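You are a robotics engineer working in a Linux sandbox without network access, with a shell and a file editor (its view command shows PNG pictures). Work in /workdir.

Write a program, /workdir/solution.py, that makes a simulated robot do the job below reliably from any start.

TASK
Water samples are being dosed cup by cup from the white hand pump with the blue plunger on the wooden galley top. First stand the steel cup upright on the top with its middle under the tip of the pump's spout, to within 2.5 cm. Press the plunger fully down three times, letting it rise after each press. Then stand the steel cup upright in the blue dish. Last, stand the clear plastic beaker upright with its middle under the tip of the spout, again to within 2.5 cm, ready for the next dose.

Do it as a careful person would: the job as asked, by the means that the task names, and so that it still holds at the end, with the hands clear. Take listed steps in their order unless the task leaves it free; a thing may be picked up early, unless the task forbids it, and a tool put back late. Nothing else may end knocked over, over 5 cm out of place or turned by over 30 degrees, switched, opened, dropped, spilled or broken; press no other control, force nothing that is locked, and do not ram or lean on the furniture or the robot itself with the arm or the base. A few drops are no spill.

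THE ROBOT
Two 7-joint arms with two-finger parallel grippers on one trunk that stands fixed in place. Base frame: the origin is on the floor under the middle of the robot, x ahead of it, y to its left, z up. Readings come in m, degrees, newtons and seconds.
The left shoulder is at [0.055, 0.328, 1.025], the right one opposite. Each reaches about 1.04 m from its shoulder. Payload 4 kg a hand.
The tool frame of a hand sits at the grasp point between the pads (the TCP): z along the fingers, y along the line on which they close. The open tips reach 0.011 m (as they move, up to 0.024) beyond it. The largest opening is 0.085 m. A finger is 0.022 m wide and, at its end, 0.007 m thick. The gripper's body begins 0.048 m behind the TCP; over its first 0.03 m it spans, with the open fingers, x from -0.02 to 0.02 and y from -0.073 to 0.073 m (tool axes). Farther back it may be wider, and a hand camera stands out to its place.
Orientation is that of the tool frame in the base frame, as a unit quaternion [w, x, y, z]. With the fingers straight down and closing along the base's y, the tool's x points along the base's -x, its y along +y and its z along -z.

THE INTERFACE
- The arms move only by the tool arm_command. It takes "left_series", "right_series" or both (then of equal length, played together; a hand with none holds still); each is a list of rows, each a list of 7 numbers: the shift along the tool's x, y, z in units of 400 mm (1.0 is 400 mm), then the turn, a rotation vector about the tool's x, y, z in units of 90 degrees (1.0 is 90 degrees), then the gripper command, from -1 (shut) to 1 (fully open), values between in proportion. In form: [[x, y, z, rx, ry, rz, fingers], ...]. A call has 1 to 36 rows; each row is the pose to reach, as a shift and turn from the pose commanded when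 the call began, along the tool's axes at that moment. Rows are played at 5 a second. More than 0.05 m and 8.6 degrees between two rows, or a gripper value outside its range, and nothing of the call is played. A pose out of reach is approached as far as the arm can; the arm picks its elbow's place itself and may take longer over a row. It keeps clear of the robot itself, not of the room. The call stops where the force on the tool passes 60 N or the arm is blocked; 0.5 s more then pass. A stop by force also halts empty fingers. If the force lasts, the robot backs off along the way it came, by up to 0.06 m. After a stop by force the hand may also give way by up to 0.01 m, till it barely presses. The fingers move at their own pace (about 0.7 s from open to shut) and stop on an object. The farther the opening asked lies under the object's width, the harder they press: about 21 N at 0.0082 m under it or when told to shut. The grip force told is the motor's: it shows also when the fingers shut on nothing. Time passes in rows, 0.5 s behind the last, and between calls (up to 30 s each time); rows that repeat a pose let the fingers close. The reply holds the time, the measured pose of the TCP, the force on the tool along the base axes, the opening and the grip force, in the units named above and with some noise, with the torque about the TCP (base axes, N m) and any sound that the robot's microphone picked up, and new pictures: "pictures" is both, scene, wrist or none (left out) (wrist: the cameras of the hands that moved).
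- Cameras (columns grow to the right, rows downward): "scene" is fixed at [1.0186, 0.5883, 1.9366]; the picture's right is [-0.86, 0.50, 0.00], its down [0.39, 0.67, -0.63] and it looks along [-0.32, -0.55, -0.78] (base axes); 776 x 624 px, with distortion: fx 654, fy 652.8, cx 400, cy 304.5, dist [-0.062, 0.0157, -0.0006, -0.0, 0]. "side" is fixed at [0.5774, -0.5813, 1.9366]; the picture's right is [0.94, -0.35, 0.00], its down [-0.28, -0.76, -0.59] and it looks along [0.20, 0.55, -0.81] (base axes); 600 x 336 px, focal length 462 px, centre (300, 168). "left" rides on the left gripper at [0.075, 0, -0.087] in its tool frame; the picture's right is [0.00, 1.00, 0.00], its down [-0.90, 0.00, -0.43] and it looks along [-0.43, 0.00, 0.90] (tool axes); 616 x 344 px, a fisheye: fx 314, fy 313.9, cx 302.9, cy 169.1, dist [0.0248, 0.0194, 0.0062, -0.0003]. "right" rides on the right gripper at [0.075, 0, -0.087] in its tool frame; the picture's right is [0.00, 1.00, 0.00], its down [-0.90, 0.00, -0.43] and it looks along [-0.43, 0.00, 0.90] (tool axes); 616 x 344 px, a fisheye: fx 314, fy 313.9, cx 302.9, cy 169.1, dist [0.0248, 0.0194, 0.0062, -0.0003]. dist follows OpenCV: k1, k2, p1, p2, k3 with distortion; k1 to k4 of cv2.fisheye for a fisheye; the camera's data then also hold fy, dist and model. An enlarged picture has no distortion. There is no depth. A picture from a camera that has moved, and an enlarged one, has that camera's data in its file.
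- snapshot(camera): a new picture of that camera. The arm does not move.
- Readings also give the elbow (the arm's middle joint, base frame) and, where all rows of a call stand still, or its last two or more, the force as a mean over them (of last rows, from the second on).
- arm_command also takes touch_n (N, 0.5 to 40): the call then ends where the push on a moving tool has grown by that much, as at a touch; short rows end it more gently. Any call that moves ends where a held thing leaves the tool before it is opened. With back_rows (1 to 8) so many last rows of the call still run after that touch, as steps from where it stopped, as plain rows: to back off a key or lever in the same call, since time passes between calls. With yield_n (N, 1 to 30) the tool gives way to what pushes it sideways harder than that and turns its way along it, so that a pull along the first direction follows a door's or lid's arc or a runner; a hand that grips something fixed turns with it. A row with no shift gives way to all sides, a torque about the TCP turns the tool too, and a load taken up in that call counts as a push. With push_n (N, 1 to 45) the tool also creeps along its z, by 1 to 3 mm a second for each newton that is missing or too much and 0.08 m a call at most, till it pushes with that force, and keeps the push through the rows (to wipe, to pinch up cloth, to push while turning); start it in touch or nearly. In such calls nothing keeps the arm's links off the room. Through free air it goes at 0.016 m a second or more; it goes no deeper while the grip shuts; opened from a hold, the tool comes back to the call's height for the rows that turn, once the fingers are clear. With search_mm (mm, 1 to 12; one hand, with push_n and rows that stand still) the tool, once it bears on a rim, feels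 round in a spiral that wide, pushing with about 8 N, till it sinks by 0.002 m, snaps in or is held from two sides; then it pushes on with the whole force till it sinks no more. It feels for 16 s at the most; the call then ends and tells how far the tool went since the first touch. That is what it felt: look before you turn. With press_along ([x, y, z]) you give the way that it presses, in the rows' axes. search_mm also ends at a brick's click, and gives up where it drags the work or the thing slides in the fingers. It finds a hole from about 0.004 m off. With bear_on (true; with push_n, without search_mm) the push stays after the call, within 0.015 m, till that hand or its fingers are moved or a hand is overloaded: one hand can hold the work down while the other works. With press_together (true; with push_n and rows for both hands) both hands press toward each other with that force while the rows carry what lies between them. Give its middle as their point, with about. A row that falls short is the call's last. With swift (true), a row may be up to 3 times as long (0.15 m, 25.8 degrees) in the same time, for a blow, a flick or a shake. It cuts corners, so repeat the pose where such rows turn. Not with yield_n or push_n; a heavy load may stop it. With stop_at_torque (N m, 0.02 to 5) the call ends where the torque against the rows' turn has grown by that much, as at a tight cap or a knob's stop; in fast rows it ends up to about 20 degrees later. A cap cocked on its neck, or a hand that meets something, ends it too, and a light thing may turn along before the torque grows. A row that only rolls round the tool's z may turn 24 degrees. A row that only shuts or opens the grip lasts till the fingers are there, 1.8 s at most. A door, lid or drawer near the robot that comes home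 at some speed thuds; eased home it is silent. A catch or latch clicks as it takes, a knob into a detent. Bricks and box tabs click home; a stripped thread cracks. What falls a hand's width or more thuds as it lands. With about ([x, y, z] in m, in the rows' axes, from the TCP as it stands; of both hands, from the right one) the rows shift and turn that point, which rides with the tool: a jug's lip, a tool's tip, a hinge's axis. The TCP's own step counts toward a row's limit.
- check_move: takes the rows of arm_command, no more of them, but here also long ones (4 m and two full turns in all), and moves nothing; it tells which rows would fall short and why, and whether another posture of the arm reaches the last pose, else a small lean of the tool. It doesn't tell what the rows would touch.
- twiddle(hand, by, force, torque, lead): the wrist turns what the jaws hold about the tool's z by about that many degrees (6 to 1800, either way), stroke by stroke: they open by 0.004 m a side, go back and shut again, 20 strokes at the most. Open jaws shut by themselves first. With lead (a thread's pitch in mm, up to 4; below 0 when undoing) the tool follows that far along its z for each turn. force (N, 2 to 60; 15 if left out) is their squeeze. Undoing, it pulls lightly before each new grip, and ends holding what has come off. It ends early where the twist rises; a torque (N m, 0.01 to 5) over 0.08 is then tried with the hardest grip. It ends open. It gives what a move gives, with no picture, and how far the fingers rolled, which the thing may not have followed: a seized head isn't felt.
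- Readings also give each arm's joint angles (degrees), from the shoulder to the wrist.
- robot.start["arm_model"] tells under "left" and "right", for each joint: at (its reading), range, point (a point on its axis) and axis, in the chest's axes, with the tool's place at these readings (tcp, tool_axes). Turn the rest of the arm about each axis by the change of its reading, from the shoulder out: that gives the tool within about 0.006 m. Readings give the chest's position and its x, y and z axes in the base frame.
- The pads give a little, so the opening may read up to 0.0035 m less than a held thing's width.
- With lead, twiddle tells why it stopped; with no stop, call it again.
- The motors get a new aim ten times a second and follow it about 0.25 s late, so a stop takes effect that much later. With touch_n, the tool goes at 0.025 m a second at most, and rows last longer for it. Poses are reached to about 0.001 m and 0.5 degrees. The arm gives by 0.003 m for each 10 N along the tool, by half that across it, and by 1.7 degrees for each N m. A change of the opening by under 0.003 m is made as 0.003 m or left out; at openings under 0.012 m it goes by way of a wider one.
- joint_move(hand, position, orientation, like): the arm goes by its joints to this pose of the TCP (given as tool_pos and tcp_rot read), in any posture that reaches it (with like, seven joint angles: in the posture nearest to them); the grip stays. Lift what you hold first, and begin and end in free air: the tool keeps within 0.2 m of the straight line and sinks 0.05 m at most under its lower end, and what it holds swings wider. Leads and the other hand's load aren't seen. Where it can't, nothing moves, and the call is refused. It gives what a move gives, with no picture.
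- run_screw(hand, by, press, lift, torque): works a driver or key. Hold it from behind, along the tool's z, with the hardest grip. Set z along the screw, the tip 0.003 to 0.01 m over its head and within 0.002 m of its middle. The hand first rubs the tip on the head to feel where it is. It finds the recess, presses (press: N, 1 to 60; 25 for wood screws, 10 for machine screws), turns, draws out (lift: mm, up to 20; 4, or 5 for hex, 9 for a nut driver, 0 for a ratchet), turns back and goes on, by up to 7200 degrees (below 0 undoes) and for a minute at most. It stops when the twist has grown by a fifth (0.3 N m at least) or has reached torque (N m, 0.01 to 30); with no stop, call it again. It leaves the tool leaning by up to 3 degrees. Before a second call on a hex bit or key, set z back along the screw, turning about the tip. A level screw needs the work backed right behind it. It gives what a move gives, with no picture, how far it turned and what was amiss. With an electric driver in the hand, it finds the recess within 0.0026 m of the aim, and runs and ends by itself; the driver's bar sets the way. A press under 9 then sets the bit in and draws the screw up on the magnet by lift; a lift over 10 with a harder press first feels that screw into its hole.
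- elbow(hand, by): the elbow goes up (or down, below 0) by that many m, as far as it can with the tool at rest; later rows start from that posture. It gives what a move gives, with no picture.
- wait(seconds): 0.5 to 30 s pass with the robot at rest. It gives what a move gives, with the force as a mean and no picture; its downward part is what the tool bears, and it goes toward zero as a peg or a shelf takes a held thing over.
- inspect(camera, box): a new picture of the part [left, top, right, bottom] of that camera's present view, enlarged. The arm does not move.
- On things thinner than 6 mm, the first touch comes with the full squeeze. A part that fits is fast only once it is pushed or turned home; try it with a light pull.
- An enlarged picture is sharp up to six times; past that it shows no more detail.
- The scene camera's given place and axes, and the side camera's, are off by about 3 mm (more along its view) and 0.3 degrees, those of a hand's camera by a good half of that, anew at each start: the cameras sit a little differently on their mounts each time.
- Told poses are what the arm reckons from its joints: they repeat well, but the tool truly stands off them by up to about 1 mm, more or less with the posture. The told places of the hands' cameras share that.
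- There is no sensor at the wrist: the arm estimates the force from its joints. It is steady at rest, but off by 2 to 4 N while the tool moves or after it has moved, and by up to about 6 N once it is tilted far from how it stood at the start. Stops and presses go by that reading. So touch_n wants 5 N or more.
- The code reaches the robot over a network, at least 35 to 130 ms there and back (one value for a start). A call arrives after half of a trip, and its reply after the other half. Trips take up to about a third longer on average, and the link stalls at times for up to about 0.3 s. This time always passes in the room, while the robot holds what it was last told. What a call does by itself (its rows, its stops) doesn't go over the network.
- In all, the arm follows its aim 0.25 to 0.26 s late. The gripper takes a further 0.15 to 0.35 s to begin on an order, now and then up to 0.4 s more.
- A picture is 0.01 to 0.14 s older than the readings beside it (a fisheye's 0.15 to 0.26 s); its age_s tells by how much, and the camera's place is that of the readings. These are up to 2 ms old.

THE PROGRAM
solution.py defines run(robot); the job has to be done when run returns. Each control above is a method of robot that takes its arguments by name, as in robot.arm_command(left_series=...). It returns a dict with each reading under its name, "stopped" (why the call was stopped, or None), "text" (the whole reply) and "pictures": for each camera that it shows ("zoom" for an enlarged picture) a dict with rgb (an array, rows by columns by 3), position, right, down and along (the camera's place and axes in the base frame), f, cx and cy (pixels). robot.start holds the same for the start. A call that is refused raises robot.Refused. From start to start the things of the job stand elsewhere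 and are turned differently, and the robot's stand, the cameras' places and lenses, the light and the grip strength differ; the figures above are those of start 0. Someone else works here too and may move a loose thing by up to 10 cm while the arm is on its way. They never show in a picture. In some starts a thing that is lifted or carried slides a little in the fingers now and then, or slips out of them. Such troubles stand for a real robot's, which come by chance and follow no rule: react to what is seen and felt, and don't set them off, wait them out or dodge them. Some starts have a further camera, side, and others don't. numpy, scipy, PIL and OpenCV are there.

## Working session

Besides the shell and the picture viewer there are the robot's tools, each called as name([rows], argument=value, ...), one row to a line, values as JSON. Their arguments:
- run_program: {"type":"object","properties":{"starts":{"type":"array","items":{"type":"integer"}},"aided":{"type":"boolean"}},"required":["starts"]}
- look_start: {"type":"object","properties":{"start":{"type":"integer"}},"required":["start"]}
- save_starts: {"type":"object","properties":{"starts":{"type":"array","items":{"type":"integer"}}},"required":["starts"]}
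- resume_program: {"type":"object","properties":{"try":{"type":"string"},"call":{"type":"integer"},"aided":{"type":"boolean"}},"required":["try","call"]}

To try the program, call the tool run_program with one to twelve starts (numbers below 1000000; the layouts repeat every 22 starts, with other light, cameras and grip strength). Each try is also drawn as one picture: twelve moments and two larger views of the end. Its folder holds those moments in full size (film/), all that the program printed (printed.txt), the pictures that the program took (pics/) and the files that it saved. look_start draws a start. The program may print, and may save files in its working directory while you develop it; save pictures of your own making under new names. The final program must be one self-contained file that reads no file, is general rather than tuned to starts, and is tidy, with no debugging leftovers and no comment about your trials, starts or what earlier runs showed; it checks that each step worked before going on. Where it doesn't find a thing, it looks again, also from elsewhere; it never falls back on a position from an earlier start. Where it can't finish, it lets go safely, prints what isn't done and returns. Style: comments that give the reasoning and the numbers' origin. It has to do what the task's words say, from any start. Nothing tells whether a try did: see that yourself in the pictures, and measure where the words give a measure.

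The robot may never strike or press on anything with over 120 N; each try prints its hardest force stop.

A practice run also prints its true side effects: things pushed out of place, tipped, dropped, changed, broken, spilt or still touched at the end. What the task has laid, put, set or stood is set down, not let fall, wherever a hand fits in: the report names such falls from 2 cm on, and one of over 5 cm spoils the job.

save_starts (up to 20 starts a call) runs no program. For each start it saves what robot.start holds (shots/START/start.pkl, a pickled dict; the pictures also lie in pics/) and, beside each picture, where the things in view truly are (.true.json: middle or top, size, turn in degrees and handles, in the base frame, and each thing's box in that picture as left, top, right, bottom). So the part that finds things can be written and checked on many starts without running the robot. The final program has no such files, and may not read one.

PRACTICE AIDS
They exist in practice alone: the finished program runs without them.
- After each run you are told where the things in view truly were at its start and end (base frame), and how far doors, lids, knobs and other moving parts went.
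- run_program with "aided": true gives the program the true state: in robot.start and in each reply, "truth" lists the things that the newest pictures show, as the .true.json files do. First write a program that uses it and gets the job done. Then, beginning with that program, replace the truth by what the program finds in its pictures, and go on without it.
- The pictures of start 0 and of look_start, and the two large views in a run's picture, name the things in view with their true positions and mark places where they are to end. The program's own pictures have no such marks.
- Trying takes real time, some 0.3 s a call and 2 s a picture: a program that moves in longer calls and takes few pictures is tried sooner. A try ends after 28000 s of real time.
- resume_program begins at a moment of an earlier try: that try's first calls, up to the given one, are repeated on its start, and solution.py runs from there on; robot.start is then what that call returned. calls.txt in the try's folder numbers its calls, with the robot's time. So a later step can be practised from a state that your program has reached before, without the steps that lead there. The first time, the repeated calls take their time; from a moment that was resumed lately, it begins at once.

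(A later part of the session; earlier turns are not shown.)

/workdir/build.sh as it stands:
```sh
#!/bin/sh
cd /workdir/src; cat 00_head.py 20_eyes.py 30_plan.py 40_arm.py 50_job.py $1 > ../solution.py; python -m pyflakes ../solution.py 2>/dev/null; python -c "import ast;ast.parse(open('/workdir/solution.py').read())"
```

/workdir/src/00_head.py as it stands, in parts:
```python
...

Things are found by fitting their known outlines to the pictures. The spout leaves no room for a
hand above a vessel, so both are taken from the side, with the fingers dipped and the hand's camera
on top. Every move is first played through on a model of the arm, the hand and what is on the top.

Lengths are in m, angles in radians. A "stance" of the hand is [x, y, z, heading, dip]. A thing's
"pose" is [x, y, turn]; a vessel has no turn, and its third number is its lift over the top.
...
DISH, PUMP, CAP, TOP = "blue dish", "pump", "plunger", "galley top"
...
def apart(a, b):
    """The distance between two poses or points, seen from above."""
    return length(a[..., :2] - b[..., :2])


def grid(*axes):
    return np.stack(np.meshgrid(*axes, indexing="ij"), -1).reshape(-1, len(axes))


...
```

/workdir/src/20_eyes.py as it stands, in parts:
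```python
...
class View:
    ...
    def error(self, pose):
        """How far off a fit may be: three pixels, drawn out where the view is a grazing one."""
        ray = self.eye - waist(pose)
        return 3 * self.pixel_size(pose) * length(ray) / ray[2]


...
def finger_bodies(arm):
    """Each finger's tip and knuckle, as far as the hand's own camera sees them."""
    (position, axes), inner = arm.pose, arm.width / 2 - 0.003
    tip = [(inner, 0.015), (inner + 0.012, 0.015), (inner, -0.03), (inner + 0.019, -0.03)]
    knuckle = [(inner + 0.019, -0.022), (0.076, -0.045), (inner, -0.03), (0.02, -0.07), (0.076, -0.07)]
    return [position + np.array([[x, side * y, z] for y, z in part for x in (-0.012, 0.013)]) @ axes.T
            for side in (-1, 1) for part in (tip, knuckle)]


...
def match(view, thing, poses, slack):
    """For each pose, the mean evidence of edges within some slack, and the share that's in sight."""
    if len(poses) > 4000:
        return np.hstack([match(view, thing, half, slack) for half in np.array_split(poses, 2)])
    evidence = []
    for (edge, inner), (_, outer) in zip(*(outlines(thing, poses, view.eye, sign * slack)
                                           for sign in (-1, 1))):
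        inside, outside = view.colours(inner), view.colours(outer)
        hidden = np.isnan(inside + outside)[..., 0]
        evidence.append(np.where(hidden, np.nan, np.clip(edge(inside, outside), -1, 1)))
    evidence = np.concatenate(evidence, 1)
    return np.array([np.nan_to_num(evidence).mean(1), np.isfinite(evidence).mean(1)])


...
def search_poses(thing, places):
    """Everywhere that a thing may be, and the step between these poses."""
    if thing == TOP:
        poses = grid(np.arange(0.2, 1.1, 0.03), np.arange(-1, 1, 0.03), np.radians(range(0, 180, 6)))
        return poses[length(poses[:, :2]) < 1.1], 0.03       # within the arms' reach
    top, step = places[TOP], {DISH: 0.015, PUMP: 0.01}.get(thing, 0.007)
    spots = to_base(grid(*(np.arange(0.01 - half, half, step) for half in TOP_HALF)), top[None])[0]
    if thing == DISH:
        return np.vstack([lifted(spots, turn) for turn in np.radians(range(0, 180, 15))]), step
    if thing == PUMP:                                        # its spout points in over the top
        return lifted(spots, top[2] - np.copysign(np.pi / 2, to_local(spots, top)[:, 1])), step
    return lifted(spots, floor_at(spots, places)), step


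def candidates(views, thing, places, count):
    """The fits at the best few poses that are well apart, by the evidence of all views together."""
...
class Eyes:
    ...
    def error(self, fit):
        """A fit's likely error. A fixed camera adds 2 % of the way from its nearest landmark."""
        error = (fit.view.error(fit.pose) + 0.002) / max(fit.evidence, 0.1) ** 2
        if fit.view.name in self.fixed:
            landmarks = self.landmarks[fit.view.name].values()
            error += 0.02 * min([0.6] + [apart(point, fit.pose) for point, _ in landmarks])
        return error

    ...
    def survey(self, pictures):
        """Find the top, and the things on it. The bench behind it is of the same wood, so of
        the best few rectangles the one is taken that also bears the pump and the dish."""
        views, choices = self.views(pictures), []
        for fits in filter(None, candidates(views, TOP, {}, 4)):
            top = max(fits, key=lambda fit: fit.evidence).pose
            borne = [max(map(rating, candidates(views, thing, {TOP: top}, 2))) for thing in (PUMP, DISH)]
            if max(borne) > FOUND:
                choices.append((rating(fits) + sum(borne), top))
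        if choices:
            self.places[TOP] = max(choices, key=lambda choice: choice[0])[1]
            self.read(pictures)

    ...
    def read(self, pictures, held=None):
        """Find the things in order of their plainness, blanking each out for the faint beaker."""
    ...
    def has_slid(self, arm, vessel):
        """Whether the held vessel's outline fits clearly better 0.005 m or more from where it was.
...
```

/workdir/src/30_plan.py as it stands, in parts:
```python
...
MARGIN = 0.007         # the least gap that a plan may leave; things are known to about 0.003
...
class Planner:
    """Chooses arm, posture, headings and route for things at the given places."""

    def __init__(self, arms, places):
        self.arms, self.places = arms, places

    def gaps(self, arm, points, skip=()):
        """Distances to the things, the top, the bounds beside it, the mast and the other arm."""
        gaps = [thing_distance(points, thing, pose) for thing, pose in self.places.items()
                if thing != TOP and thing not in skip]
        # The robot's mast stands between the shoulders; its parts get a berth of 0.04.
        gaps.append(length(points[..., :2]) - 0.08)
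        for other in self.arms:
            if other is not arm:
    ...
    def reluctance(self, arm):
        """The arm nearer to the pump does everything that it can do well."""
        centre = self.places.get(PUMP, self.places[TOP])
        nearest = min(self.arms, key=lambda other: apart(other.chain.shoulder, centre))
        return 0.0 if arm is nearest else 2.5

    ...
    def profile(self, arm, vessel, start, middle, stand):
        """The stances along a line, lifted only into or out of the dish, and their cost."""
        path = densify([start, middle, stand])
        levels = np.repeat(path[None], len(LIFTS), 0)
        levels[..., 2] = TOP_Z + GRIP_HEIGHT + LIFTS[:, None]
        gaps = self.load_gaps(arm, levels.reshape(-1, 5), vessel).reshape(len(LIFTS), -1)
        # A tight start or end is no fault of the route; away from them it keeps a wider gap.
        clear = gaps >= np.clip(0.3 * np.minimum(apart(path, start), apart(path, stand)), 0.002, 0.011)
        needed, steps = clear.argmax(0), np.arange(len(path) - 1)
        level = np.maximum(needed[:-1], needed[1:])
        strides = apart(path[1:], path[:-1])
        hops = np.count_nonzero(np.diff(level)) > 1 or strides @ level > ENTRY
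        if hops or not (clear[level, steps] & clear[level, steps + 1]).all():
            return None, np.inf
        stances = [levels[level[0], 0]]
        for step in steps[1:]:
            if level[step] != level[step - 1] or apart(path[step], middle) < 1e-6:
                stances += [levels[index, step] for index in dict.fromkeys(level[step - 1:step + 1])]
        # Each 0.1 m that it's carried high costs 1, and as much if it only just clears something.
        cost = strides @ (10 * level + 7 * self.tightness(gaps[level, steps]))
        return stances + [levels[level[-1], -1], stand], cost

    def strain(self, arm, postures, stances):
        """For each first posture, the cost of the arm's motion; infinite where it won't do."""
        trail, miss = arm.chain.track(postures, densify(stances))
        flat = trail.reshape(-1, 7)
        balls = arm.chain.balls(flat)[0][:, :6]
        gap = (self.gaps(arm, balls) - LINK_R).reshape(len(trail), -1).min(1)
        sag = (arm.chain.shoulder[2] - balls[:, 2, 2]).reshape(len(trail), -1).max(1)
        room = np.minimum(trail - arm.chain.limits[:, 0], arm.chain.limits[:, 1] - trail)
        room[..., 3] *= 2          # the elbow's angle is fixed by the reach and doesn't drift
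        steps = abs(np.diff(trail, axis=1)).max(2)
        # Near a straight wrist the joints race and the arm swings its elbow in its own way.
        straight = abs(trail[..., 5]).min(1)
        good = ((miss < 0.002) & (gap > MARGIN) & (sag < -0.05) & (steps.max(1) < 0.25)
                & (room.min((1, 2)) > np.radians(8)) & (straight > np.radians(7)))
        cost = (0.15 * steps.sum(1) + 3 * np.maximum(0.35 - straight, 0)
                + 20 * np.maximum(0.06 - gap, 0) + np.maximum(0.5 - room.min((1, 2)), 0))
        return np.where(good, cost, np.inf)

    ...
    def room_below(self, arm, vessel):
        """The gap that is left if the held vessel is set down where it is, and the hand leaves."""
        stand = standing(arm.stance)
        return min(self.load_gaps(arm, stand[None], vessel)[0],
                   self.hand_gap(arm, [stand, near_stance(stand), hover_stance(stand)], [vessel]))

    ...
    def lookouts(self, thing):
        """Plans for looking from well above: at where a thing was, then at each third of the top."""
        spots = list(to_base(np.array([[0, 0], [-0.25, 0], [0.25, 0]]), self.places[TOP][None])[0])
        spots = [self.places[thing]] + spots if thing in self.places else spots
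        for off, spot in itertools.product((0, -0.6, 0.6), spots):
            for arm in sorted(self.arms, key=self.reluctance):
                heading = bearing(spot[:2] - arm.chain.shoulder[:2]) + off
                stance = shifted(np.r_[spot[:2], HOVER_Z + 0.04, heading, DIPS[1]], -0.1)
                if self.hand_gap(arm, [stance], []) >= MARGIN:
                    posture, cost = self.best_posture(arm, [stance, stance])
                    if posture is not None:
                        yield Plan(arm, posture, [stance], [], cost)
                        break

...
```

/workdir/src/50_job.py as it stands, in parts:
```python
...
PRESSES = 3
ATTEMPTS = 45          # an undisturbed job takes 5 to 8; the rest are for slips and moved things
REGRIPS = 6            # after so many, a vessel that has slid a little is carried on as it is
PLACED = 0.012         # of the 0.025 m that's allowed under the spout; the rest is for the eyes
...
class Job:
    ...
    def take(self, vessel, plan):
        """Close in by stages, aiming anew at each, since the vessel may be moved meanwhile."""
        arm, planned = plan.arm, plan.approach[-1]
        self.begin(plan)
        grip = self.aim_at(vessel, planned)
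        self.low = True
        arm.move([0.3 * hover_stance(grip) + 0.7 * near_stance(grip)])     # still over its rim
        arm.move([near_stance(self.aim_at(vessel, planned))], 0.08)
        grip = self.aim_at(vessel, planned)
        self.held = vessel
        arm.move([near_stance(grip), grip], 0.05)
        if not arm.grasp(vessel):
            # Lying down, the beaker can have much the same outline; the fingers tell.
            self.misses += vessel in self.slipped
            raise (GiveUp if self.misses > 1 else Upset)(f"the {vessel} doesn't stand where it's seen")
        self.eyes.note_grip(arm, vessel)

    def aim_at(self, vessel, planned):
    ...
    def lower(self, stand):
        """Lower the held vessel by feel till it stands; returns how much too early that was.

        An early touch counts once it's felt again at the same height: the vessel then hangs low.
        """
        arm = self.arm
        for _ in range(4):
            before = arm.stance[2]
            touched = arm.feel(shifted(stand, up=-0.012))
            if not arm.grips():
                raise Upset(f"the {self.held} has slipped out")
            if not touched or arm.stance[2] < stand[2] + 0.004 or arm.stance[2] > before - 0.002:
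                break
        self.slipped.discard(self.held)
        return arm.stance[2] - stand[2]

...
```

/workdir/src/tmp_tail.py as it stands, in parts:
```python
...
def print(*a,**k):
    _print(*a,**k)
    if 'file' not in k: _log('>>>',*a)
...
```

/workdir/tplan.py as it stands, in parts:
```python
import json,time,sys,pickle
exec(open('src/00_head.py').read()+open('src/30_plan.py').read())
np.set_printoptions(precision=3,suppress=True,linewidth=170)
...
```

```bash
cd /workdir && ls runs | tail -30; grep -v " play " runs/028_start0/log.txt | cut -c1-260 | head -120
```

```text
022_start137
022_start138
022_start139
022_start140
022_start141
022_start142
022_start143
022_start144
022_start145
022_start146
022_start147
023_start123
023_start129
023_start132
023_start136
023_start137
023_start144
024_start144
025_start144
026_start144
027_start0
027_start13
027_start16
027_start3
027_start7
027_start8
028_start0
028_start13
028_start15
028_start20
   2.8 survey {'galley top': array([0.7755, 0.0643, 1.5731]), 'pump': array([ 0.9574, -0.2583,  3.1439]), 'blue dish': array([0.7056, 0.2554, 1.1302]), 'steel cup': array([0.8584, 0.0479, 0.    ]), 'clear beaker': array([0.6092, 0.0595, 0.    ])}
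== begin right [0.6879 0.0160 1.2000 h29 d42.0] carry cost 0.28 q [28. 24. -1. 66.  0. 42. -0.]
  26.2 swing r [0.6877 0.0162 1.1999 h29 d42.1] miss 0.0 F [-0.5 -1.8 -1.2] w 0.0853 g 0 q [29 24  0 66 -1 42  1]  
  27.0 look #1 pump 0.960,-0.248 ri0.69 e2 | dish 0.709,0.258 sc1.00 e1 |  cup 0.863,0.057 ri0.84 e2 | aker 0.613,0.058 si1.00 e2
== begin right [0.7579 -0.0190 1.1600 h36 d30.0] [0.8178 0.0240 1.0045 h36 d30.0] [0.8635 0.0569 0.9720 h36 d30.0] carry [0.8635 0.0569 0.9840 h36 d30.0] [0.8003 -0.2016 0.9840 h10 d30.0] [0.8598 -0.2480 0.9840 h6 d30.0] [0.8598 -0.2480 0.9720 h6 d30.0] cost 1
  37.9 swing r [0.7575 -0.0191 1.1592 h35 d29.9] miss 0.0 F [-0.7 -0.1  0. ] w 0.0853 g 0 q [  44   32   45   78  102  -38 -111]  
  38.6 look #2 pump 0.962,-0.251 sc0.77 e2 | dish 0.709,0.258 sc1.00 e1 |  cup 0.864,0.057 ri0.90 e3 | aker 0.610,0.054 sc0.81 e3
  38.6 aim_at [0.8644 0.0574 0.9720 h36 d30.0]
  41.1 look #3 pump 0.962,-0.251 - e2 | dish 0.709,0.258 - e1 |  cup 0.863,0.057 ri0.92 e2 | aker 0.610,0.054 - e3
  41.1 aim_at [0.8634 0.0566 0.9720 h36 d30.0]
  43.3 look #4 pump 0.962,-0.251 - e2 | dish 0.709,0.258 - e1 |  cup 0.863,0.056 ri0.95 e2 | aker 0.610,0.054 - e3
  43.3 aim_at [0.8631 0.0561 0.9720 h36 d30.0]
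  49.6 note_grip [0.0004 0.0001 0.0007]
  49.6 delivery [0.8624 0.0563 0.9840 h36 d29.6] [0.8022 -0.2052 0.9840 h10 d29.6] [0.8621 -0.2514 0.9840 h6 d29.6] [0.8621 -0.2514 0.9720 h6 d29.6]
  53.5 look #5 pump 0.963,-0.251 sc0.78 e3 | dish 0.710,0.258 sc1.00 e2 |  cup 0.843,-0.031 held e1 dz0 | aker 0.611,0.055 sc0.84 e2
  57.8 look #6 pump 0.963,-0.251 sc0.77 e3 | dish 0.710,0.258 sc1.00 e2 |  cup 0.821,-0.118 held e1 dz1 | aker 0.613,0.058 si1.00 e2
  62.1 look #7 pump 0.963,-0.251 sc0.78 e3 | dish 0.710,0.258 sc1.00 e2 |  cup 0.803,-0.206 held e1 dz1 | aker 0.613,0.059 si1.00 e3
  66.0 look #8 pump 0.963,-0.251 sc0.63 e3 | dish 0.710,0.258 sc1.00 e2 |  cup 0.863,-0.250 held e1 dz1 | aker 0.613,0.059 si1.00 e2
  69.6 lower early -0.5
  73.2 look #9 pump 0.963,-0.251 - e3 | dish 0.710,0.258 - e2 |  cup 0.863,-0.250 ri0.83 e2 | aker 0.613,0.059 - e2
  77.1 look #10 pump 0.962,-0.249 sc0.74 e3 | dish 0.710,0.258 sc1.00 e2 |  cup 0.863,-0.250 ri0.85 e2 | aker 0.612,0.058 si1.00 e2
== begin right [0.7480 -0.2685 1.1600 h5 d30.0] [0.9473 -0.2507 1.1315 h5 d30.0] [0.9473 -0.2507 1.0865 h5 d30.0] carry cost 0.00 q [  40.   22.   49.   94.  113.  -20. -123.]
  79.6 swing r [0.7480 -0.2684 1.1599 h5 d29.9] miss 0.0 F [-2.3 -1.1 -1.9] w 0.0853 g 0 q [  40   22   49   94  113  -20 -123]  
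  80.4 look #11 pump 0.962,-0.249 sc0.74 e3 | dish 0.710,0.258 sc1.00 e2 |  cup 0.863,-0.250 ri0.82 e2 | aker 0.613,0.059 si1.00 e2
  85.8 look #12 pump 0.962,-0.249 sc0.68 e3 | dish 0.710,0.258 sc1.00 e2 |  cup 0.863,-0.250 sc0.87 e2 | aker 0.611,0.055 sc0.78 e2
  95.1 look #13 pump 0.962,-0.249 sc0.74 e2 | dish 0.710,0.258 sc1.00 e2 |  cup 0.863,-0.250 ri0.82 e2 | aker 0.612,0.058 si1.00 e1
 100.5 look #14 pump 0.962,-0.249 sc0.69 e3 | dish 0.710,0.258 sc1.00 e2 |  cup 0.863,-0.250 sc0.87 e2 | aker 0.612,0.058 sc0.76 e1
 109.8 look #15 pump 0.962,-0.249 sc0.74 e2 | dish 0.710,0.258 sc1.00 e2 |  cup 0.863,-0.250 ri0.80 e2 | aker 0.613,0.059 si1.00 e3
 115.2 look #16 pump 0.963,-0.249 sc0.68 e3 | dish 0.710,0.258 sc1.00 e2 |  cup 0.863,-0.250 sc0.87 e2 | aker 0.613,0.059 sc0.77 e3
 125.4 look #17 pump 0.962,-0.249 sc0.74 e3 | dish 0.710,0.258 sc1.00 e2 |  cup 0.863,-0.250 ri0.80 e2 | aker 0.612,0.059 si1.00 e2
== begin left [0.7457 -0.1934 1.1600 h-26 d20.0] [0.8077 -0.2235 0.9942 h-26 d20.0] [0.8627 -0.2501 0.9720 h-26 d20.0] carry [0.8627 -0.2501 0.9840 h-26 d20.0] [0.8478 0.2162 0.9840 h-1 d20.0] [0.8340 0.2204 0.9840 h-0 d20.0] [0.8340 0.2204 1.0250 h-0 d20.0] [
 136.7 swing r [0.6871 0.0165 1.2005 h29 d42.1] miss 0.0 F [-0.4 -1.5 -0.7] w 0.0853 g 0 q [29 24  1 66 -1 42  1]  
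 148.7 swing r [0.4985 -0.3349 1.2009 h180 d90.2] miss 0.0 F [0.2 1.  0. ] w 0.0853 g 0 q [  31   24   59   56  -22  109 -162]  
 158.9 swing l [0.7461 -0.1925 1.1610 h-26 d19.9] miss 0.0 F [ 0.  -0.6 -0.9] w 0.0853 g 0 q [ 26  46 -39  62  97  35 -78]  
 159.7 look #18 pump 0.963,-0.251 le0.70 e3 | dish 0.710,0.258 sc1.00 e2 |  cup 0.862,-0.250 le0.80 e2 | aker 0.612,0.056 sc0.87 e2
 159.7 aim_at [0.8624 -0.2498 0.9720 h-26 d20.0]
 162.8 look #19 pump 0.963,-0.251 le0.53 e3 | dish 0.710,0.258 - e2 |  cup 0.862,-0.251 le0.84 e1 | aker 0.612,0.056 - e2
 162.8 aim_at [0.8624 -0.2506 0.9720 h-26 d20.0]
 165.1 look #20 pump 0.963,-0.251 - e3 | dish 0.710,0.258 - e2 |  cup 0.863,-0.251 le0.96 e2 | aker 0.612,0.056 - e2
 165.1 aim_at [0.8631 -0.2506 0.9720 h-26 d20.0]
 171.6 note_grip [-0.0027  0.0009  0.0031]
 171.6 delivery [0.8625 -0.2516 0.9840 h-26 d20.1] [0.8478 0.2158 0.9840 h-1 d20.1] [0.8341 0.2200 0.9840 h-0 d20.1] [0.8341 0.2200 1.0250 h-0 d20.1] [0.7100 0.2578 1.0250 h4 d20.1] [0.7100 0.2578 0.9760 h4 d20.1]
 175.9 look #21 pump 0.963,-0.251 sc0.78 e3 | dish 0.709,0.258 sc1.00 e2 |  cup 0.860,-0.158 held e1 dz1 | aker 0.612,0.056 sc0.88 e2
 180.7 look #22 pump 0.963,-0.251 sc0.78 e3 | dish 0.710,0.258 sc1.00 e2 |  cup 0.857,-0.064 held e2 dz1 | aker 0.611,0.055 sc0.88 e2
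 185.5 look #23 pump 0.963,-0.251 sc0.77 e3 | dish 0.710,0.258 sc1.00 e2 |  cup 0.853,0.029 held e1 dz1 | aker 0.611,0.055 si0.68 e2
 190.9 look #24 pump 0.963,-0.251 sc0.78 e3 | dish 0.710,0.258 sc1.00 e2 |  cup 0.851,0.122 held e2 dz1 | aker 0.612,0.059 si1.00 e2
 196.0 look #25 pump 0.963,-0.251 sc0.77 e3 | dish 0.710,0.258 sc0.50 e2 |  cup 0.847,0.216 held e1 dz1 | aker 0.612,0.059 si1.00 e2
 200.0 look #26 pump 0.963,-0.251 sc0.78 e3 | dish 0.710,0.258 sc0.56 e2 |  cup 0.834,0.220 held e1 dz1 | aker 0.612,0.059 si1.00 e2
 204.2 look #27 pump 0.963,-0.251 sc0.78 e3 | dish 0.710,0.258 sc0.46 e2 |  cup 0.772,0.239 held e1 dz1 | aker 0.612,0.059 si1.00 e2
>>> Planning anew: forced over the wall.
 208.1 delivery [0.7719 0.2389 1.0250 h2 d19.9] [0.8358 0.2288 1.0250 h2 d19.9] [0.8358 0.2288 0.9840 h2 d19.9] [0.8485 0.2268 0.9840 h2 d19.9] [0.9252 0.2146 0.9840 h2 d19.9] [0.9252 0.2146 0.9720 h2 d19.9]
 216.8 lower early -0.3
 220.8 look #28 pump 0.963,-0.251 - e3 | dish 0.710,0.258 - e2 |  cup 0.925,0.215 le0.95 e2 | aker 0.612,0.059 - e2
 223.9 look #29 pump 0.963,-0.251 sc0.78 e3 | dish 0.710,0.257 sc1.00 e2 |  cup 0.925,0.215 le0.94 e2 | aker 0.613,0.057 si1.00 e2
== begin left [0.7956 0.2094 1.1600 h2 d30.0] [0.8692 0.2125 1.0045 h2 d30.0] [0.9255 0.2148 0.9720 h2 d30.0] carry [0.9255 0.2148 0.9840 h2 d30.0] [0.8816 0.1623 0.9840 h4 d30.0] [0.8204 0.1961 0.9840 h7 d30.0] [0.8204 0.1961 1.0250 h7 d30.0] [0.7103 0.2570 1
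 228.6 swing l [0.7952 0.2096 1.1593 h2 d29.8] miss 0.0 F [-0.1 -1.7 -1. ] w 0.0853 g 0 q [-15  36 -54  79  86  43 -73]  
 229.3 look #30 pump 0.963,-0.251 sc0.77 e3 | dish 0.710,0.257 sc0.96 e2 |  cup 0.926,0.215 le0.88 e2 | aker 0.613,0.057 si1.00 e2
 229.3 aim_at [0.9260 0.2155 0.9720 h2 d30.0]
 232.5 look #31 pump 0.963,-0.251 - e3 | dish 0.710,0.257 - e2 |  cup 0.926,0.215 le0.89 e2 | aker 0.613,0.057 - e2
 232.5 aim_at [0.9258 0.2153 0.9720 h2 d30.0]
 234.5 look #32 pump 0.963,-0.251 - e3 | dish 0.710,0.257 - e2 |  cup 0.926,0.215 le0.87 e2 | aker 0.613,0.057 - e2
 234.5 aim_at [0.9257 0.2152 0.9720 h2 d30.0]
 240.6 note_grip [-0.0037  0.0009  0.0055]
 240.6 delivery [0.9258 0.2157 0.9840 h3 d29.8] [0.8822 0.1630 0.9840 h3 d29.8] [0.8208 0.1966 0.9840 h3 d29.8] [0.8208 0.1966 1.0250 h3 d29.8] [0.7103 0.2571 1.0250 h4 d29.8] [0.7103 0.2571 0.9760 h4 d29.8]
 243.7 look #33 pump 0.963,-0.251 sc0.78 e3 | dish 0.710,0.257 sc0.89 e2 |  cup 0.882,0.163 held e1 dz1 | aker 0.613,0.058 si1.00 e3
 248.5 look #34 pump 0.963,-0.251 sc0.78 e3 | dish 0.710,0.257 sc0.68 e2 |  cup 0.821,0.197 held e1 dz0 | aker 0.613,0.058 si1.00 e2
 253.2 look #35 pump 0.963,-0.251 sc0.78 e3 | dish 0.710,0.257 sc0.71 e2 |  cup 0.821,0.197 held e1 tilt1 dz0 | aker 0.613,0.058 si1.00 e3
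 257.0 look #36 pump 0.963,-0.251 sc0.78 e3 | dish 0.710,0.257 sc0.57 e2 |  cup 0.766,0.226 held e1 tilt1 dz0 | aker 0.613,0.058 si1.00 e2
 261.4 look #37 pump 0.963,-0.251 sc0.78 e3 | dish 0.710,0.257 sc0.68 e2 |  cup 0.709,0.257 held e0 dz1 | aker 0.614,0.058 si1.00 e3
 267.2 lower early -0.1
 271.2 look #38 pump 0.963,-0.251 - e3 | dish 0.710,0.257 le0.47 e2 |  cup 0.711,0.258 le0.87 e1 | aker 0.614,0.058 - e3
 275.7 look #39 pump 0.963,-0.251 sc0.78 e3 | dish 0.710,0.257 sc0.93 e2 |  cup 0.711,0.258 le0.81 e1 | aker 0.614,0.057 si1.00 e3
== begin right [0.5392 -0.0493 1.1600 h55 d30.0] [0.5815 0.0110 1.0045 h55 d30.0] [0.6138 0.0571 0.9720 h55 d30.0] carry [0.6138 0.0571 0.9840 h55 d30.0] [0.6916 -0.1346 0.9840 h30 d30.0] [0.8627 -0.2508 0.9840 h6 d30.0] [0.8627 -0.2508 0.9720 h6 d30.0] cost 2
 285.0 swing l [0.3740 0.3356 1.1994 h180 d90.1] miss 0.0 F [ 0.2 -1.  -1.1] w 0.0853 g 0 q [-112  -18  -80   76  -18  106 -153]  
 304.0 swing r [0.5388 -0.0495 1.1598 h55 d30.0] miss 0.0 F [-1.2  0.7 -0.4] w 0.0853 g 0 q [ 57   7  52 109 -76  47  95]  
 304.7 look #40 pump 0.963,-0.251 sc0.77 e3 | dish 0.710,0.257 sc0.93 e2 |  cup 0.711,0.258 ri0.99 e1 | aker 0.611,0.054 sc0.81 e3
 304.7 aim_at [0.6108 0.0544 0.9720 h55 d30.0]
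 307.0 look #41 pump 0.963,-0.251 - e3 | dish 0.710,0.257 - e2 |  cup 0.711,0.258 ri0.99 e1 | aker 0.611,0.054 - e3
 307.0 aim_at RAISES Upset("the clear beaker isn't to be seen from here")
>>> Planning anew: the clear beaker isn't to be seen from here.
 309.7 look #42 pump 0.963,-0.251 sc0.78 e3 | dish 0.709,0.259 sc0.93 e2 |  cup 0.711,0.258 ri0.97 e1 | aker 0.613,0.058 si1.00 e2
== begin right [0.4873 0.0243 1.1600 h15 d30.0] [0.5585 0.0434 1.0045 h15 d30.0] [0.6129 0.0580 0.9720 h15 d30.0] carry [0.6129 0.0580 0.9840 h15 d30.0] [0.7378 -0.0964 0.9840 h0 d30.0] [0.8627 -0.2508 0.9840 h-14 d30.0] [0.8627 -0.2508 0.9720 h-14 d30.0] cost
 319.2 swing r [0.4875 0.0247 1.1598 h15 d30.0] miss 0.0 F [ 0.1 -0.3 -0.2] w 0.0853 g 0 q [  37    7  -25  108 -105  -43   86]  
 320.0 look #43 pump 0.963,-0.251 sc0.78 e3 | dish 0.709,0.259 sc0.93 e2 |  cup 0.711,0.258 ri0.98 e1 | aker 0.614,0.057 si1.00 e3
 320.0 aim_at [0.6139 0.0567 0.9720 h15 d30.0]
 322.3 look #44 pump 0.963,-0.251 - e3 | dish 0.709,0.259 - e2 |  cup 0.711,0.258 ri0.99 e1 | aker 0.613,0.058 ri0.59 e2
 322.3 aim_at [0.6131 0.0580 0.9720 h15 d30.0]
 324.4 look #45 pump 0.963,-0.251 - e3 | dish 0.709,0.259 - e2 |  cup 0.711,0.258 ri0.96 e1 | aker 0.612,0.058 ri0.69 e2
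 324.4 aim_at [0.6124 0.0576 0.9720 h15 d30.0]
 330.6 note_grip [ 0.0019  0.0003 -0.0015]
 330.6 delivery [0.6122 0.0576 0.9840 h15 d30.0] [0.7375 -0.0966 0.9840 h-5 d30.0] [0.8627 -0.2508 0.9840 h-24 d30.0] [0.8627 -0.2508 0.9720 h-24 d30.0]
 334.6 look #46 pump 0.963,-0.251 sc0.78 e3 | dish 0.710,0.258 sc0.93 e2 |  cup 0.711,0.258 si0.93 e1 | aker 0.675,-0.020 held e1 dz-0
 339.4 look #47 pump 0.963,-0.251 sc0.78 e3 | dish 0.710,0.258 sc0.93 e2 |  cup 0.711,0.258 si0.93 e1 | aker 0.738,-0.097 held e1 dz-0
 343.9 look #48 pump 0.963,-0.251 sc0.78 e3 | dish 0.710,0.258 sc0.93 e2 |  cup 0.711,0.258 si0.93 e1 | aker 0.800,-0.173 held e1 dz0
 348.6 look #49 pump 0.963,-0.251 sc0.63 e3 | dish 0.710,0.258 sc0.93 e2 |  cup 0.711,0.258 si0.93 e1 | aker 0.863,-0.251 held e1 dz0
 352.2 lower early 0.3
 355.7 look #50 pump 0.963,-0.251 ri0.49 e3 | dish 0.710,0.258 - e2 |  cup 0.711,0.258 - e1 | aker 0.862,-0.251 ri0.70 e1
 359.0 look #51 pump 0.961,-0.253 ri0.71 e3 | dish 0.710,0.258 sc0.93 e2 |  cup 0.711,0.258 si0.92 e1 | aker 0.862,-0.251 sc0.88 e1
>>> Done: the dosed cup stands in the dish and the beaker under the spout.
>>> robot time 359.0 looks 51
```

```bash
cd /workdir && python - <<'E'
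import pickle, numpy as np
from PIL import Image
ims=[]
for n in (40,41,44):
    d=pickle.load(open(f'runs/028_start0/look{n:03d}.pkl','rb'))
    ims.append(d['pics']['right']['rgb'])
im=np.vstack(ims)
Image.fromarray(im).resize((924,int(im.shape[0]*1.5))).save('v/l41.png')
E
```

```text
(no output)
```

View /workdir/v/l41.png

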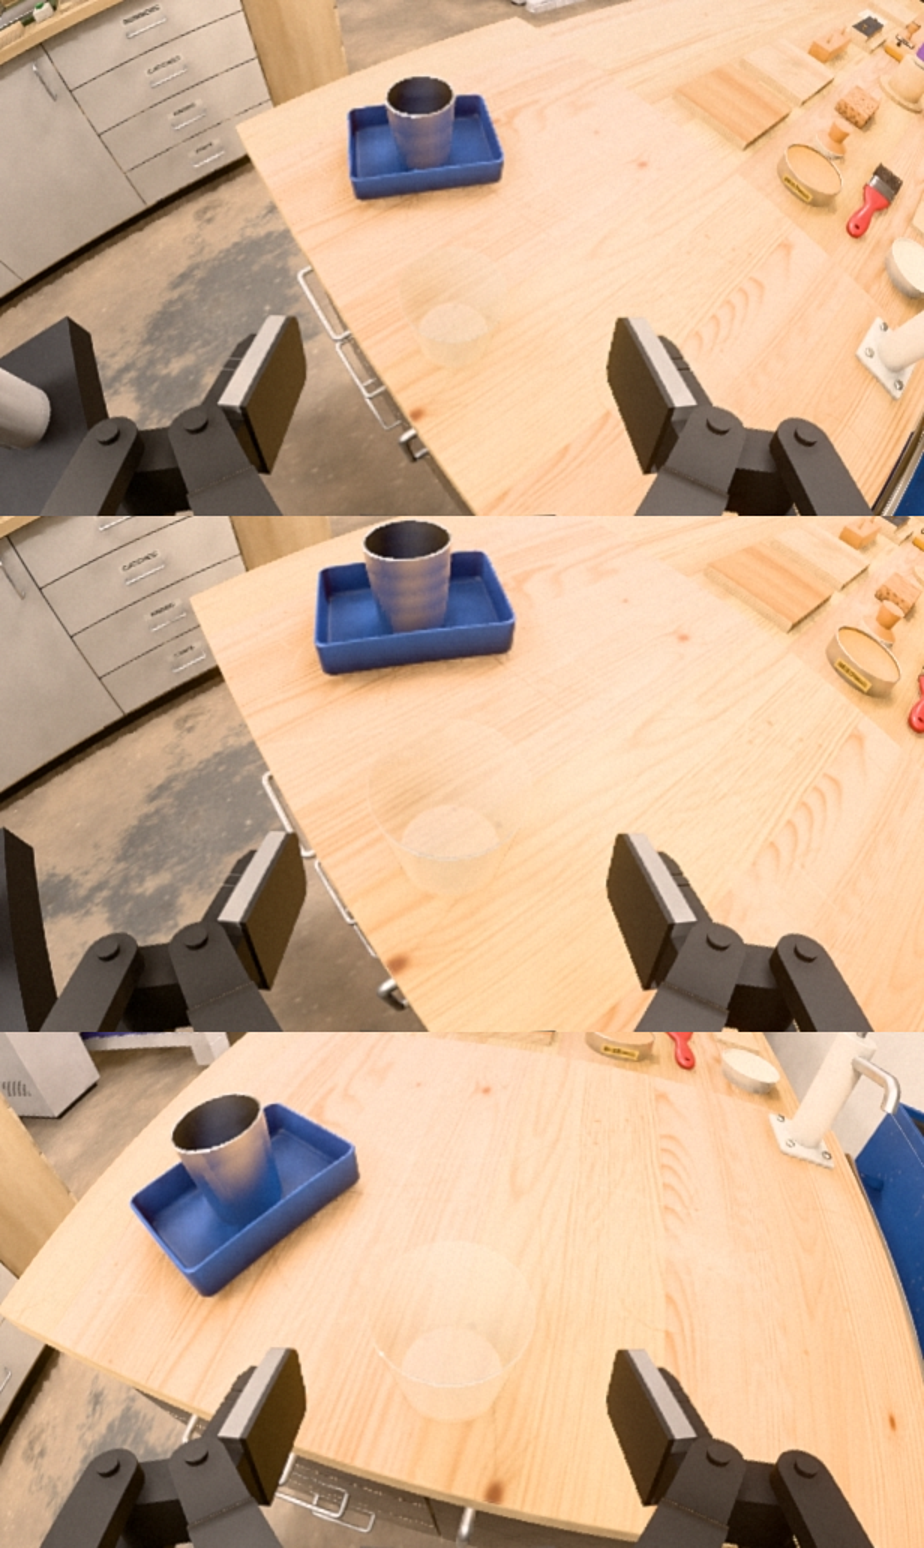

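```bash
cd /workdir && python - <<'E'
import re
def sub(path, pairs):
    s=open(path).read()
    for a,b in pairs:
        assert s.count(a)==1,(path,a,s.count(a))
        s=s.replace(a,b)
    open(path,'w').write(s)

sub('src/00_head.py',[
('''Things are found by fitting their known outlines to the pictures. The spout leaves no room for a
hand above a vessel, so both are taken from the side, with the fingers dipped and the hand's camera
on top. Every move is first played through on a model of the arm, the hand and what is on the top.
''','''Things are found by fitting their known outlines to the pictures. The spout leaves no room for a
hand above a vessel, so both are taken from the side, with the fingers dipped and the hand's camera
on top. Every move is first played through on a model of the arm, the hand and what is on the top.
A step counts as done only once its result is seen or felt; till then it is planned anew.
'''),
])

sub('src/20_eyes.py',[
('''    """Each finger's tip and knuckle, as far as the hand's own camera sees them."""
    (position, axes), inner = arm.pose, arm.width / 2 - 0.003
    tip = [(inner, 0.015), (inner + 0.012, 0.015), (inner, -0.03), (inner + 0.019, -0.03)]
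    knuckle = [(inner + 0.019, -0.022), (0.076, -0.045), (inner, -0.03), (0.02, -0.07), (0.076, -0.07)]
    return [position + np.array([[x, side * y, z] for y, z in part for x in (-0.012, 0.013)]) @ axes.T
            for side in (-1, 1) for part in (tip, knuckle)]
''','''    """Each finger's tip and knuckle, from their (y, z) in the tool frame, with 0.003 m to spare."""
    (position, axes), inner = arm.pose, arm.width / 2 - 0.003
    tip = [(inner, 0.015), (inner + 0.012, 0.015), (inner, -0.03), (inner + 0.019, -0.03)]
    knuckle = [(inner + 0.019, -0.022), (0.076, -0.045), (0.076, -0.07), (0.02, -0.07),
               (inner, -0.03)]
    parts = ([[x, side * y, z] for y, z in part for x in (-0.012, 0.013)]
             for side in (-1, 1) for part in (tip, knuckle))
    return [position + part @ axes.T for part in parts]
'''),
('''    """For each pose, the mean evidence of edges within some slack, and the share that's in sight."""
    if len(poses) > 4000:
''','''    """For each pose, the mean evidence of edges within some slack, and the share in sight."""
    if len(poses) > 4000:                  # OpenCV's remap takes a limited number of rows
'''),
('''        poses = grid(np.arange(0.2, 1.1, 0.03), np.arange(-1, 1, 0.03), np.radians(range(0, 180, 6)))
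''','''        turns = np.radians(range(0, 180, 6))
        poses = grid(np.arange(0.2, 1.1, 0.03), np.arange(-1, 1, 0.03), turns)
'''),
('''    top, step = places[TOP], {DISH: 0.015, PUMP: 0.01}.get(thing, 0.007)
''','''    top, step = places[TOP], {DISH: 0.015, PUMP: 0.01}.get(thing, 0.007)   # finer for finer things
'''),
('''            borne = [max(map(rating, candidates(views, thing, {TOP: top}, 2))) for thing in (PUMP, DISH)]
''','''            borne = [max(map(rating, candidates(views, thing, {TOP: top}, 2)))
                     for thing in (PUMP, DISH)]
'''),
])

sub('src/30_plan.py',[
('''        clear = gaps >= np.clip(0.3 * np.minimum(apart(path, start), apart(path, stand)), 0.002, 0.011)
''','''        from_ends = np.minimum(apart(path, start), apart(path, stand))
        clear = gaps >= np.clip(0.3 * from_ends, 0.002, 0.011)
'''),
('''                stances += [levels[index, step] for index in dict.fromkeys(level[step - 1:step + 1])]
''','''                stances += list(levels[list(dict.fromkeys(level[step - 1:step + 1])), step])
'''),
('''        """Plans for looking from well above: at where a thing was, then at each third of the top."""
''','''        """Plans for looking from well above: at a thing's last place, and each third of the top."""
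'''),
('''    """Chooses arm, posture, headings and route for things at the given places."""
''','''    """Chooses arm, posture, headings and route for things at the given places.

    Costs only rank the ways that are safe. Their unit is half a metre of carrying.
    """
'''),
('''        """The arm nearer to the pump does everything that it can do well."""
''','''        """A change of arms costs two long swings: the one nearer the pump does all that it can."""
'''),
('''        good = ((miss < 0.002) & (gap > MARGIN) & (sag < -0.05) & (steps.max(1) < 0.25)
''','''        # The elbow stays over the shoulder, and joints keep 8 degrees for the model's error.
        good = ((miss < 0.002) & (gap > MARGIN) & (sag < -0.05) & (steps.max(1) < 0.25)
'''),
])

sub('src/50_job.py',[
('''ATTEMPTS = 45          # an undisturbed job takes 5 to 8; the rest are for slips and moved things
''','''ATTEMPTS = 45          # about ten for each of the four steps, to allow for slips and moved things
'''),
('''            self.misses += vessel in self.slipped
            raise (GiveUp if self.misses > 1 else Upset)(f"the {vessel} doesn't stand where it's seen")
''','''            self.misses += vessel in self.slipped
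            failure = GiveUp if self.misses > 1 else Upset
            raise failure(f"the {vessel} doesn't stand where it's seen")
'''),
('''            if legs and self.regrips < REGRIPS and self.eyes.has_slid(arm, vessel) \\
                    and self.planner.room_below(arm, vessel) > 2 * MARGIN:
''','''            if (legs and self.regrips < REGRIPS and self.eyes.has_slid(arm, vessel)
                    and self.planner.room_below(arm, vessel) > 2 * MARGIN):
'''),
('''        An early touch counts once it's felt again at the same height: the vessel then hangs low.
        """
''','''        The aim lies 0.012 m lower, which the arm's give takes up. The force reading drifts, so
        a touch over 0.004 m early counts only if it's felt again there: the vessel hangs low.
        """
'''),
])
E
./build.sh; awk 'length>100 {print FILENAME": "FNR": "length": "$0}' solution.py; cat tplan.py | head -40
```

```text
import json,time,sys,pickle
exec(open('src/00_head.py').read()+open('src/30_plan.py').read())
np.set_printoptions(precision=3,suppress=True,linewidth=170)
def start(i): return pickle.load(open(f'shots/{i}/start.pkl','rb'))
def places_of(things):
    th={t['name']:t for t in things}; P={}
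    for n,k in [('steel cup',CUP),('mixing beaker',BEAKER),('weighing dish',DISH)]:
        if n in th: P[k]=np.r_[th[n]['centre'][:2],np.radians(th[n]['yaw'])*(k==DISH)]
    if 'galley top' in th:
        P[TOP]=np.r_[th['galley top']['top'][:2],np.radians(th['galley top']['yaw'])]
        if 'galley pump plunger' in th: P[PUMP]=np.r_[th['galley pump plunger']['centre'][:2],P[TOP][2]-np.pi/2]
    return P
def truth(i): return places_of(json.load(open(f'shots/{i}/pics/000_scene.true.json'))['things'])
class FakeArm:
    def __init__(s,st,side): s.side=side; s.chain=Chain(st,side); s.posture=np.radians(st[side+'_joint angles']); s.home=s.posture; s.failed=[]
    def idle_balls(s):
        b,r=s.chain.balls(s.home[None]); return b[0],r
def desc(p):
    if p is None: return 'NONE'
    if not p.carry: return f'{p.arm.side} dip {np.degrees(p.approach[0][4]):.0f} head {np.degrees(p.approach[0][3]):.0f} q {np.degrees(p.posture).round()}'
    return f'{p.arm.side} dip {np.degrees(p.approach[0][4]):.0f} head {np.degrees(p.approach[0][3]):.0f}->{np.degrees(p.carry[-1][3]):.0f} lifts {[round(float(c[2]-TOP_Z-GRIP_HEIGHT),3) for c in p.carry]} len {sum(apart(a,b) for a,b in zip(p.carry,p.carry[1:])):.2f} cost {p.cost:.2f} q {np.degrees(p.posture).round()}'
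def job(st,P,log=print):
    arms=[FakeArm(st,s) for s in ('right','left')]
    def adv(p):
        for a in arms:
            if a is not p.arm: a.posture=a.home
        s=p.approach+p.carry+([near_stance(p.carry[-1]),hover_stance(p.carry[-1])] if p.carry else p.approach[1::-1])
        p.arm.posture=p.arm.chain.track(p.posture[None],densify(s))[0][0,-1]
    ok=True
    for v,g in [(CUP,Goal(PUMP)),(None,None),(CUP,Goal(DISH)),(BEAKER,Goal(PUMP))]:
        t=time.time()
        for hop in (False,):
            pl=Planner(arms,P)
            p=pl.pressing() if v is None else pl.transfer(v,g)
            if p is None and v:
                d=pl.detour(v,g); log('   detour',d and (d[0].name,d[1].spot),'%.1fs'%(time.time()-t))
                if d:
                    p=pl.transfer(*d); log('     ',desc(p)); adv(p); P[d[0]]=np.r_[d[1].spot,0]; p=pl.transfer(v,g)
            if p: break
        if hop: log('   HOP')
```

```bash
cd /workdir && time python tplan.py 0 3 7 12 2>&1 | cut -c1-200; ./build.sh; python -c "
import importlib.util,sys
sp=importlib.util.spec_from_file_location('solution','/workdir/solution.py'); m=importlib.util.module_from_spec(sp); sys.modules['solution']=m; sp.loader.exec_module(m); print('ok',m.run)"; tail -20 solution.py; cat summ.py | head -50
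```

```text
start 0
   steel cup right dip 30 head 26->6 lifts [0.012, 0.012, 0.012, -0.0] len 0.34 cost 2.04 q [ 55.  32.  50.  80. -68.  27.  51.] 1.0s
   press right dip 30 head 5 q [ 41.  22.  50.  95. -68.  20.  58.] 0.1s
   steel cup right dip 30 head -4->52 lifts [0.012, 0.012, 0.012, 0.053, 0.053, 0.004] len 0.53 cost 4.12 q [ 66.  37.  85.  95. -73.  29.  42.] 1.4s
   clear beaker right dip 30 head 55->6 lifts [0.012, 0.012, 0.012, -0.0] len 0.41 cost 1.87 q [ 57.   7.  53. 110. -76.  47.  96.] 1.3s
start 3
   steel cup right dip 30 head 44->2 lifts [0.012, 0.012, 0.012, -0.0] len 0.32 cost 1.80 q [ 53.  -2.  57. 116. -70.  42.  95.] 1.2s
   press right dip 30 head 2 q [ 38.  21.  50.  95. -68.  20.  58.] 0.1s
   steel cup right dip 30 head -8->49 lifts [0.012, 0.012, 0.012, 0.053, 0.053, 0.004] len 0.58 cost 3.80 q [ 63.  37.  86.  96. -73.  29.  43.] 1.3s
   clear beaker right dip 30 head 11->2 lifts [0.012, 0.012, 0.012, -0.0] len 0.33 cost 1.29 q [ 69.  44.  80.  81. -72.  34.  34.] 0.7s
start 7
   steel cup right dip 30 head 14->-8 lifts [0.012, 0.012, 0.012, -0.0] len 0.33 cost 1.89 q [  14.   16.  -26.   98. -107.  -26.  102.] 1.1s
   press right dip 30 head 2 q [ 38.  21.  50.  95. -68.  20.  58.] 0.1s
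   steel cup right dip 30 head -8->32 lifts [0.012, 0.012, 0.012, 0.053, 0.053, 0.004] len 0.62 cost 4.10 q [  -7.   19.  -26.   94. -108.  -27.  104.] 1.4s
   clear beaker right dip 30 head 10->2 lifts [0.012, 0.012, 0.012, -0.0] len 0.32 cost 1.33 q [ 66.  46.  79.  78. -72.  35.  32.] 0.7s
start 12
   steel cup right dip 30 head -46->-76 lifts [0.012, 0.012, 0.012, -0.0] len 0.37 cost 2.13 q [  31.    0.  -27.  114.   57.   90. -118.] 1.0s
   press right dip 30 head -56 q [-60. -10. -30. 121.  61.  22. -77.] 0.1s
   steel cup right dip 30 head -66->2 lifts [0.012, 0.012, 0.012, 0.053, 0.053, 0.004] len 0.64 cost 3.71 q [-35.  -5. -20. 119.  69.  45. -95.] 2.4s
   clear beaker right dip 30 head -24->-56 lifts [0.012, 0.012, 0.012, -0.0] len 0.39 cost 1.66 q [-20.   0. -20. 114.  70.  22. -81.] 1.0s
ok <function run at 0x7fd736b13c40>
            if down or arm.stopped or not 10 < push < 40:
                break
        self.presses += down
        arm.move([over], 0.08)
        if not down:
            raise Upset(f"the {CAP} didn't go fully down")


def run(robot):
    job = Job(robot)
    try:
        job.run()
    except Exception as reason:            # whatever it was, nothing may stay in the hand
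        print(f"Stopping: {reason}.")
        for _ in range(3):                 # once the hand is clear, this does nothing
            with contextlib.suppress(Upset, robot.Refused):
                job.clear_hand()
    undone = [words for words, _ in job.steps_left()]
    print(f"Not done: {'; '.join(undone)}." if undone else
          "Done: the dosed cup stands in the dish and the beaker under the spout.")
import pickle,json,sys,glob
import numpy as np
for i in range(40):
    s=pickle.load(open(f'shots/{i}/start.pkl','rb'))
    th={}
    for c in s['pictures']:
        for t in json.load(open(f'shots/{i}/pics/000_{c}.true.json'))['things']:
            th.setdefault(t['name'],t)
    print('==',i,list(s['pictures']),'L',s['left_tool_pos'],'R',s['right_tool_pos'],'chest',s['chest position'], s['pictures']['scene']['position'], s['pictures']['scene']['rgb'].shape, s['pictures']['scene']['f'])
    if i<24:
      for n in ['steel cup','mixing beaker','weighing dish','galley pump plunger','galley top']:
        t=th.get(n)
        if t: print('   ',n,t.get('centre',t.get('top')),t.get('size'),t.get('yaw'),t.get('handles',''),t.get('shut_open',''))
        else: print('   ',n,'MISSING')
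      print('    others',[k for k in th if k not in ['steel cup','mixing beaker','weighing dish','galley pump plunger','galley top']])
real	0m15.766s
user	0m15.601s
sys	0m0.307s
```

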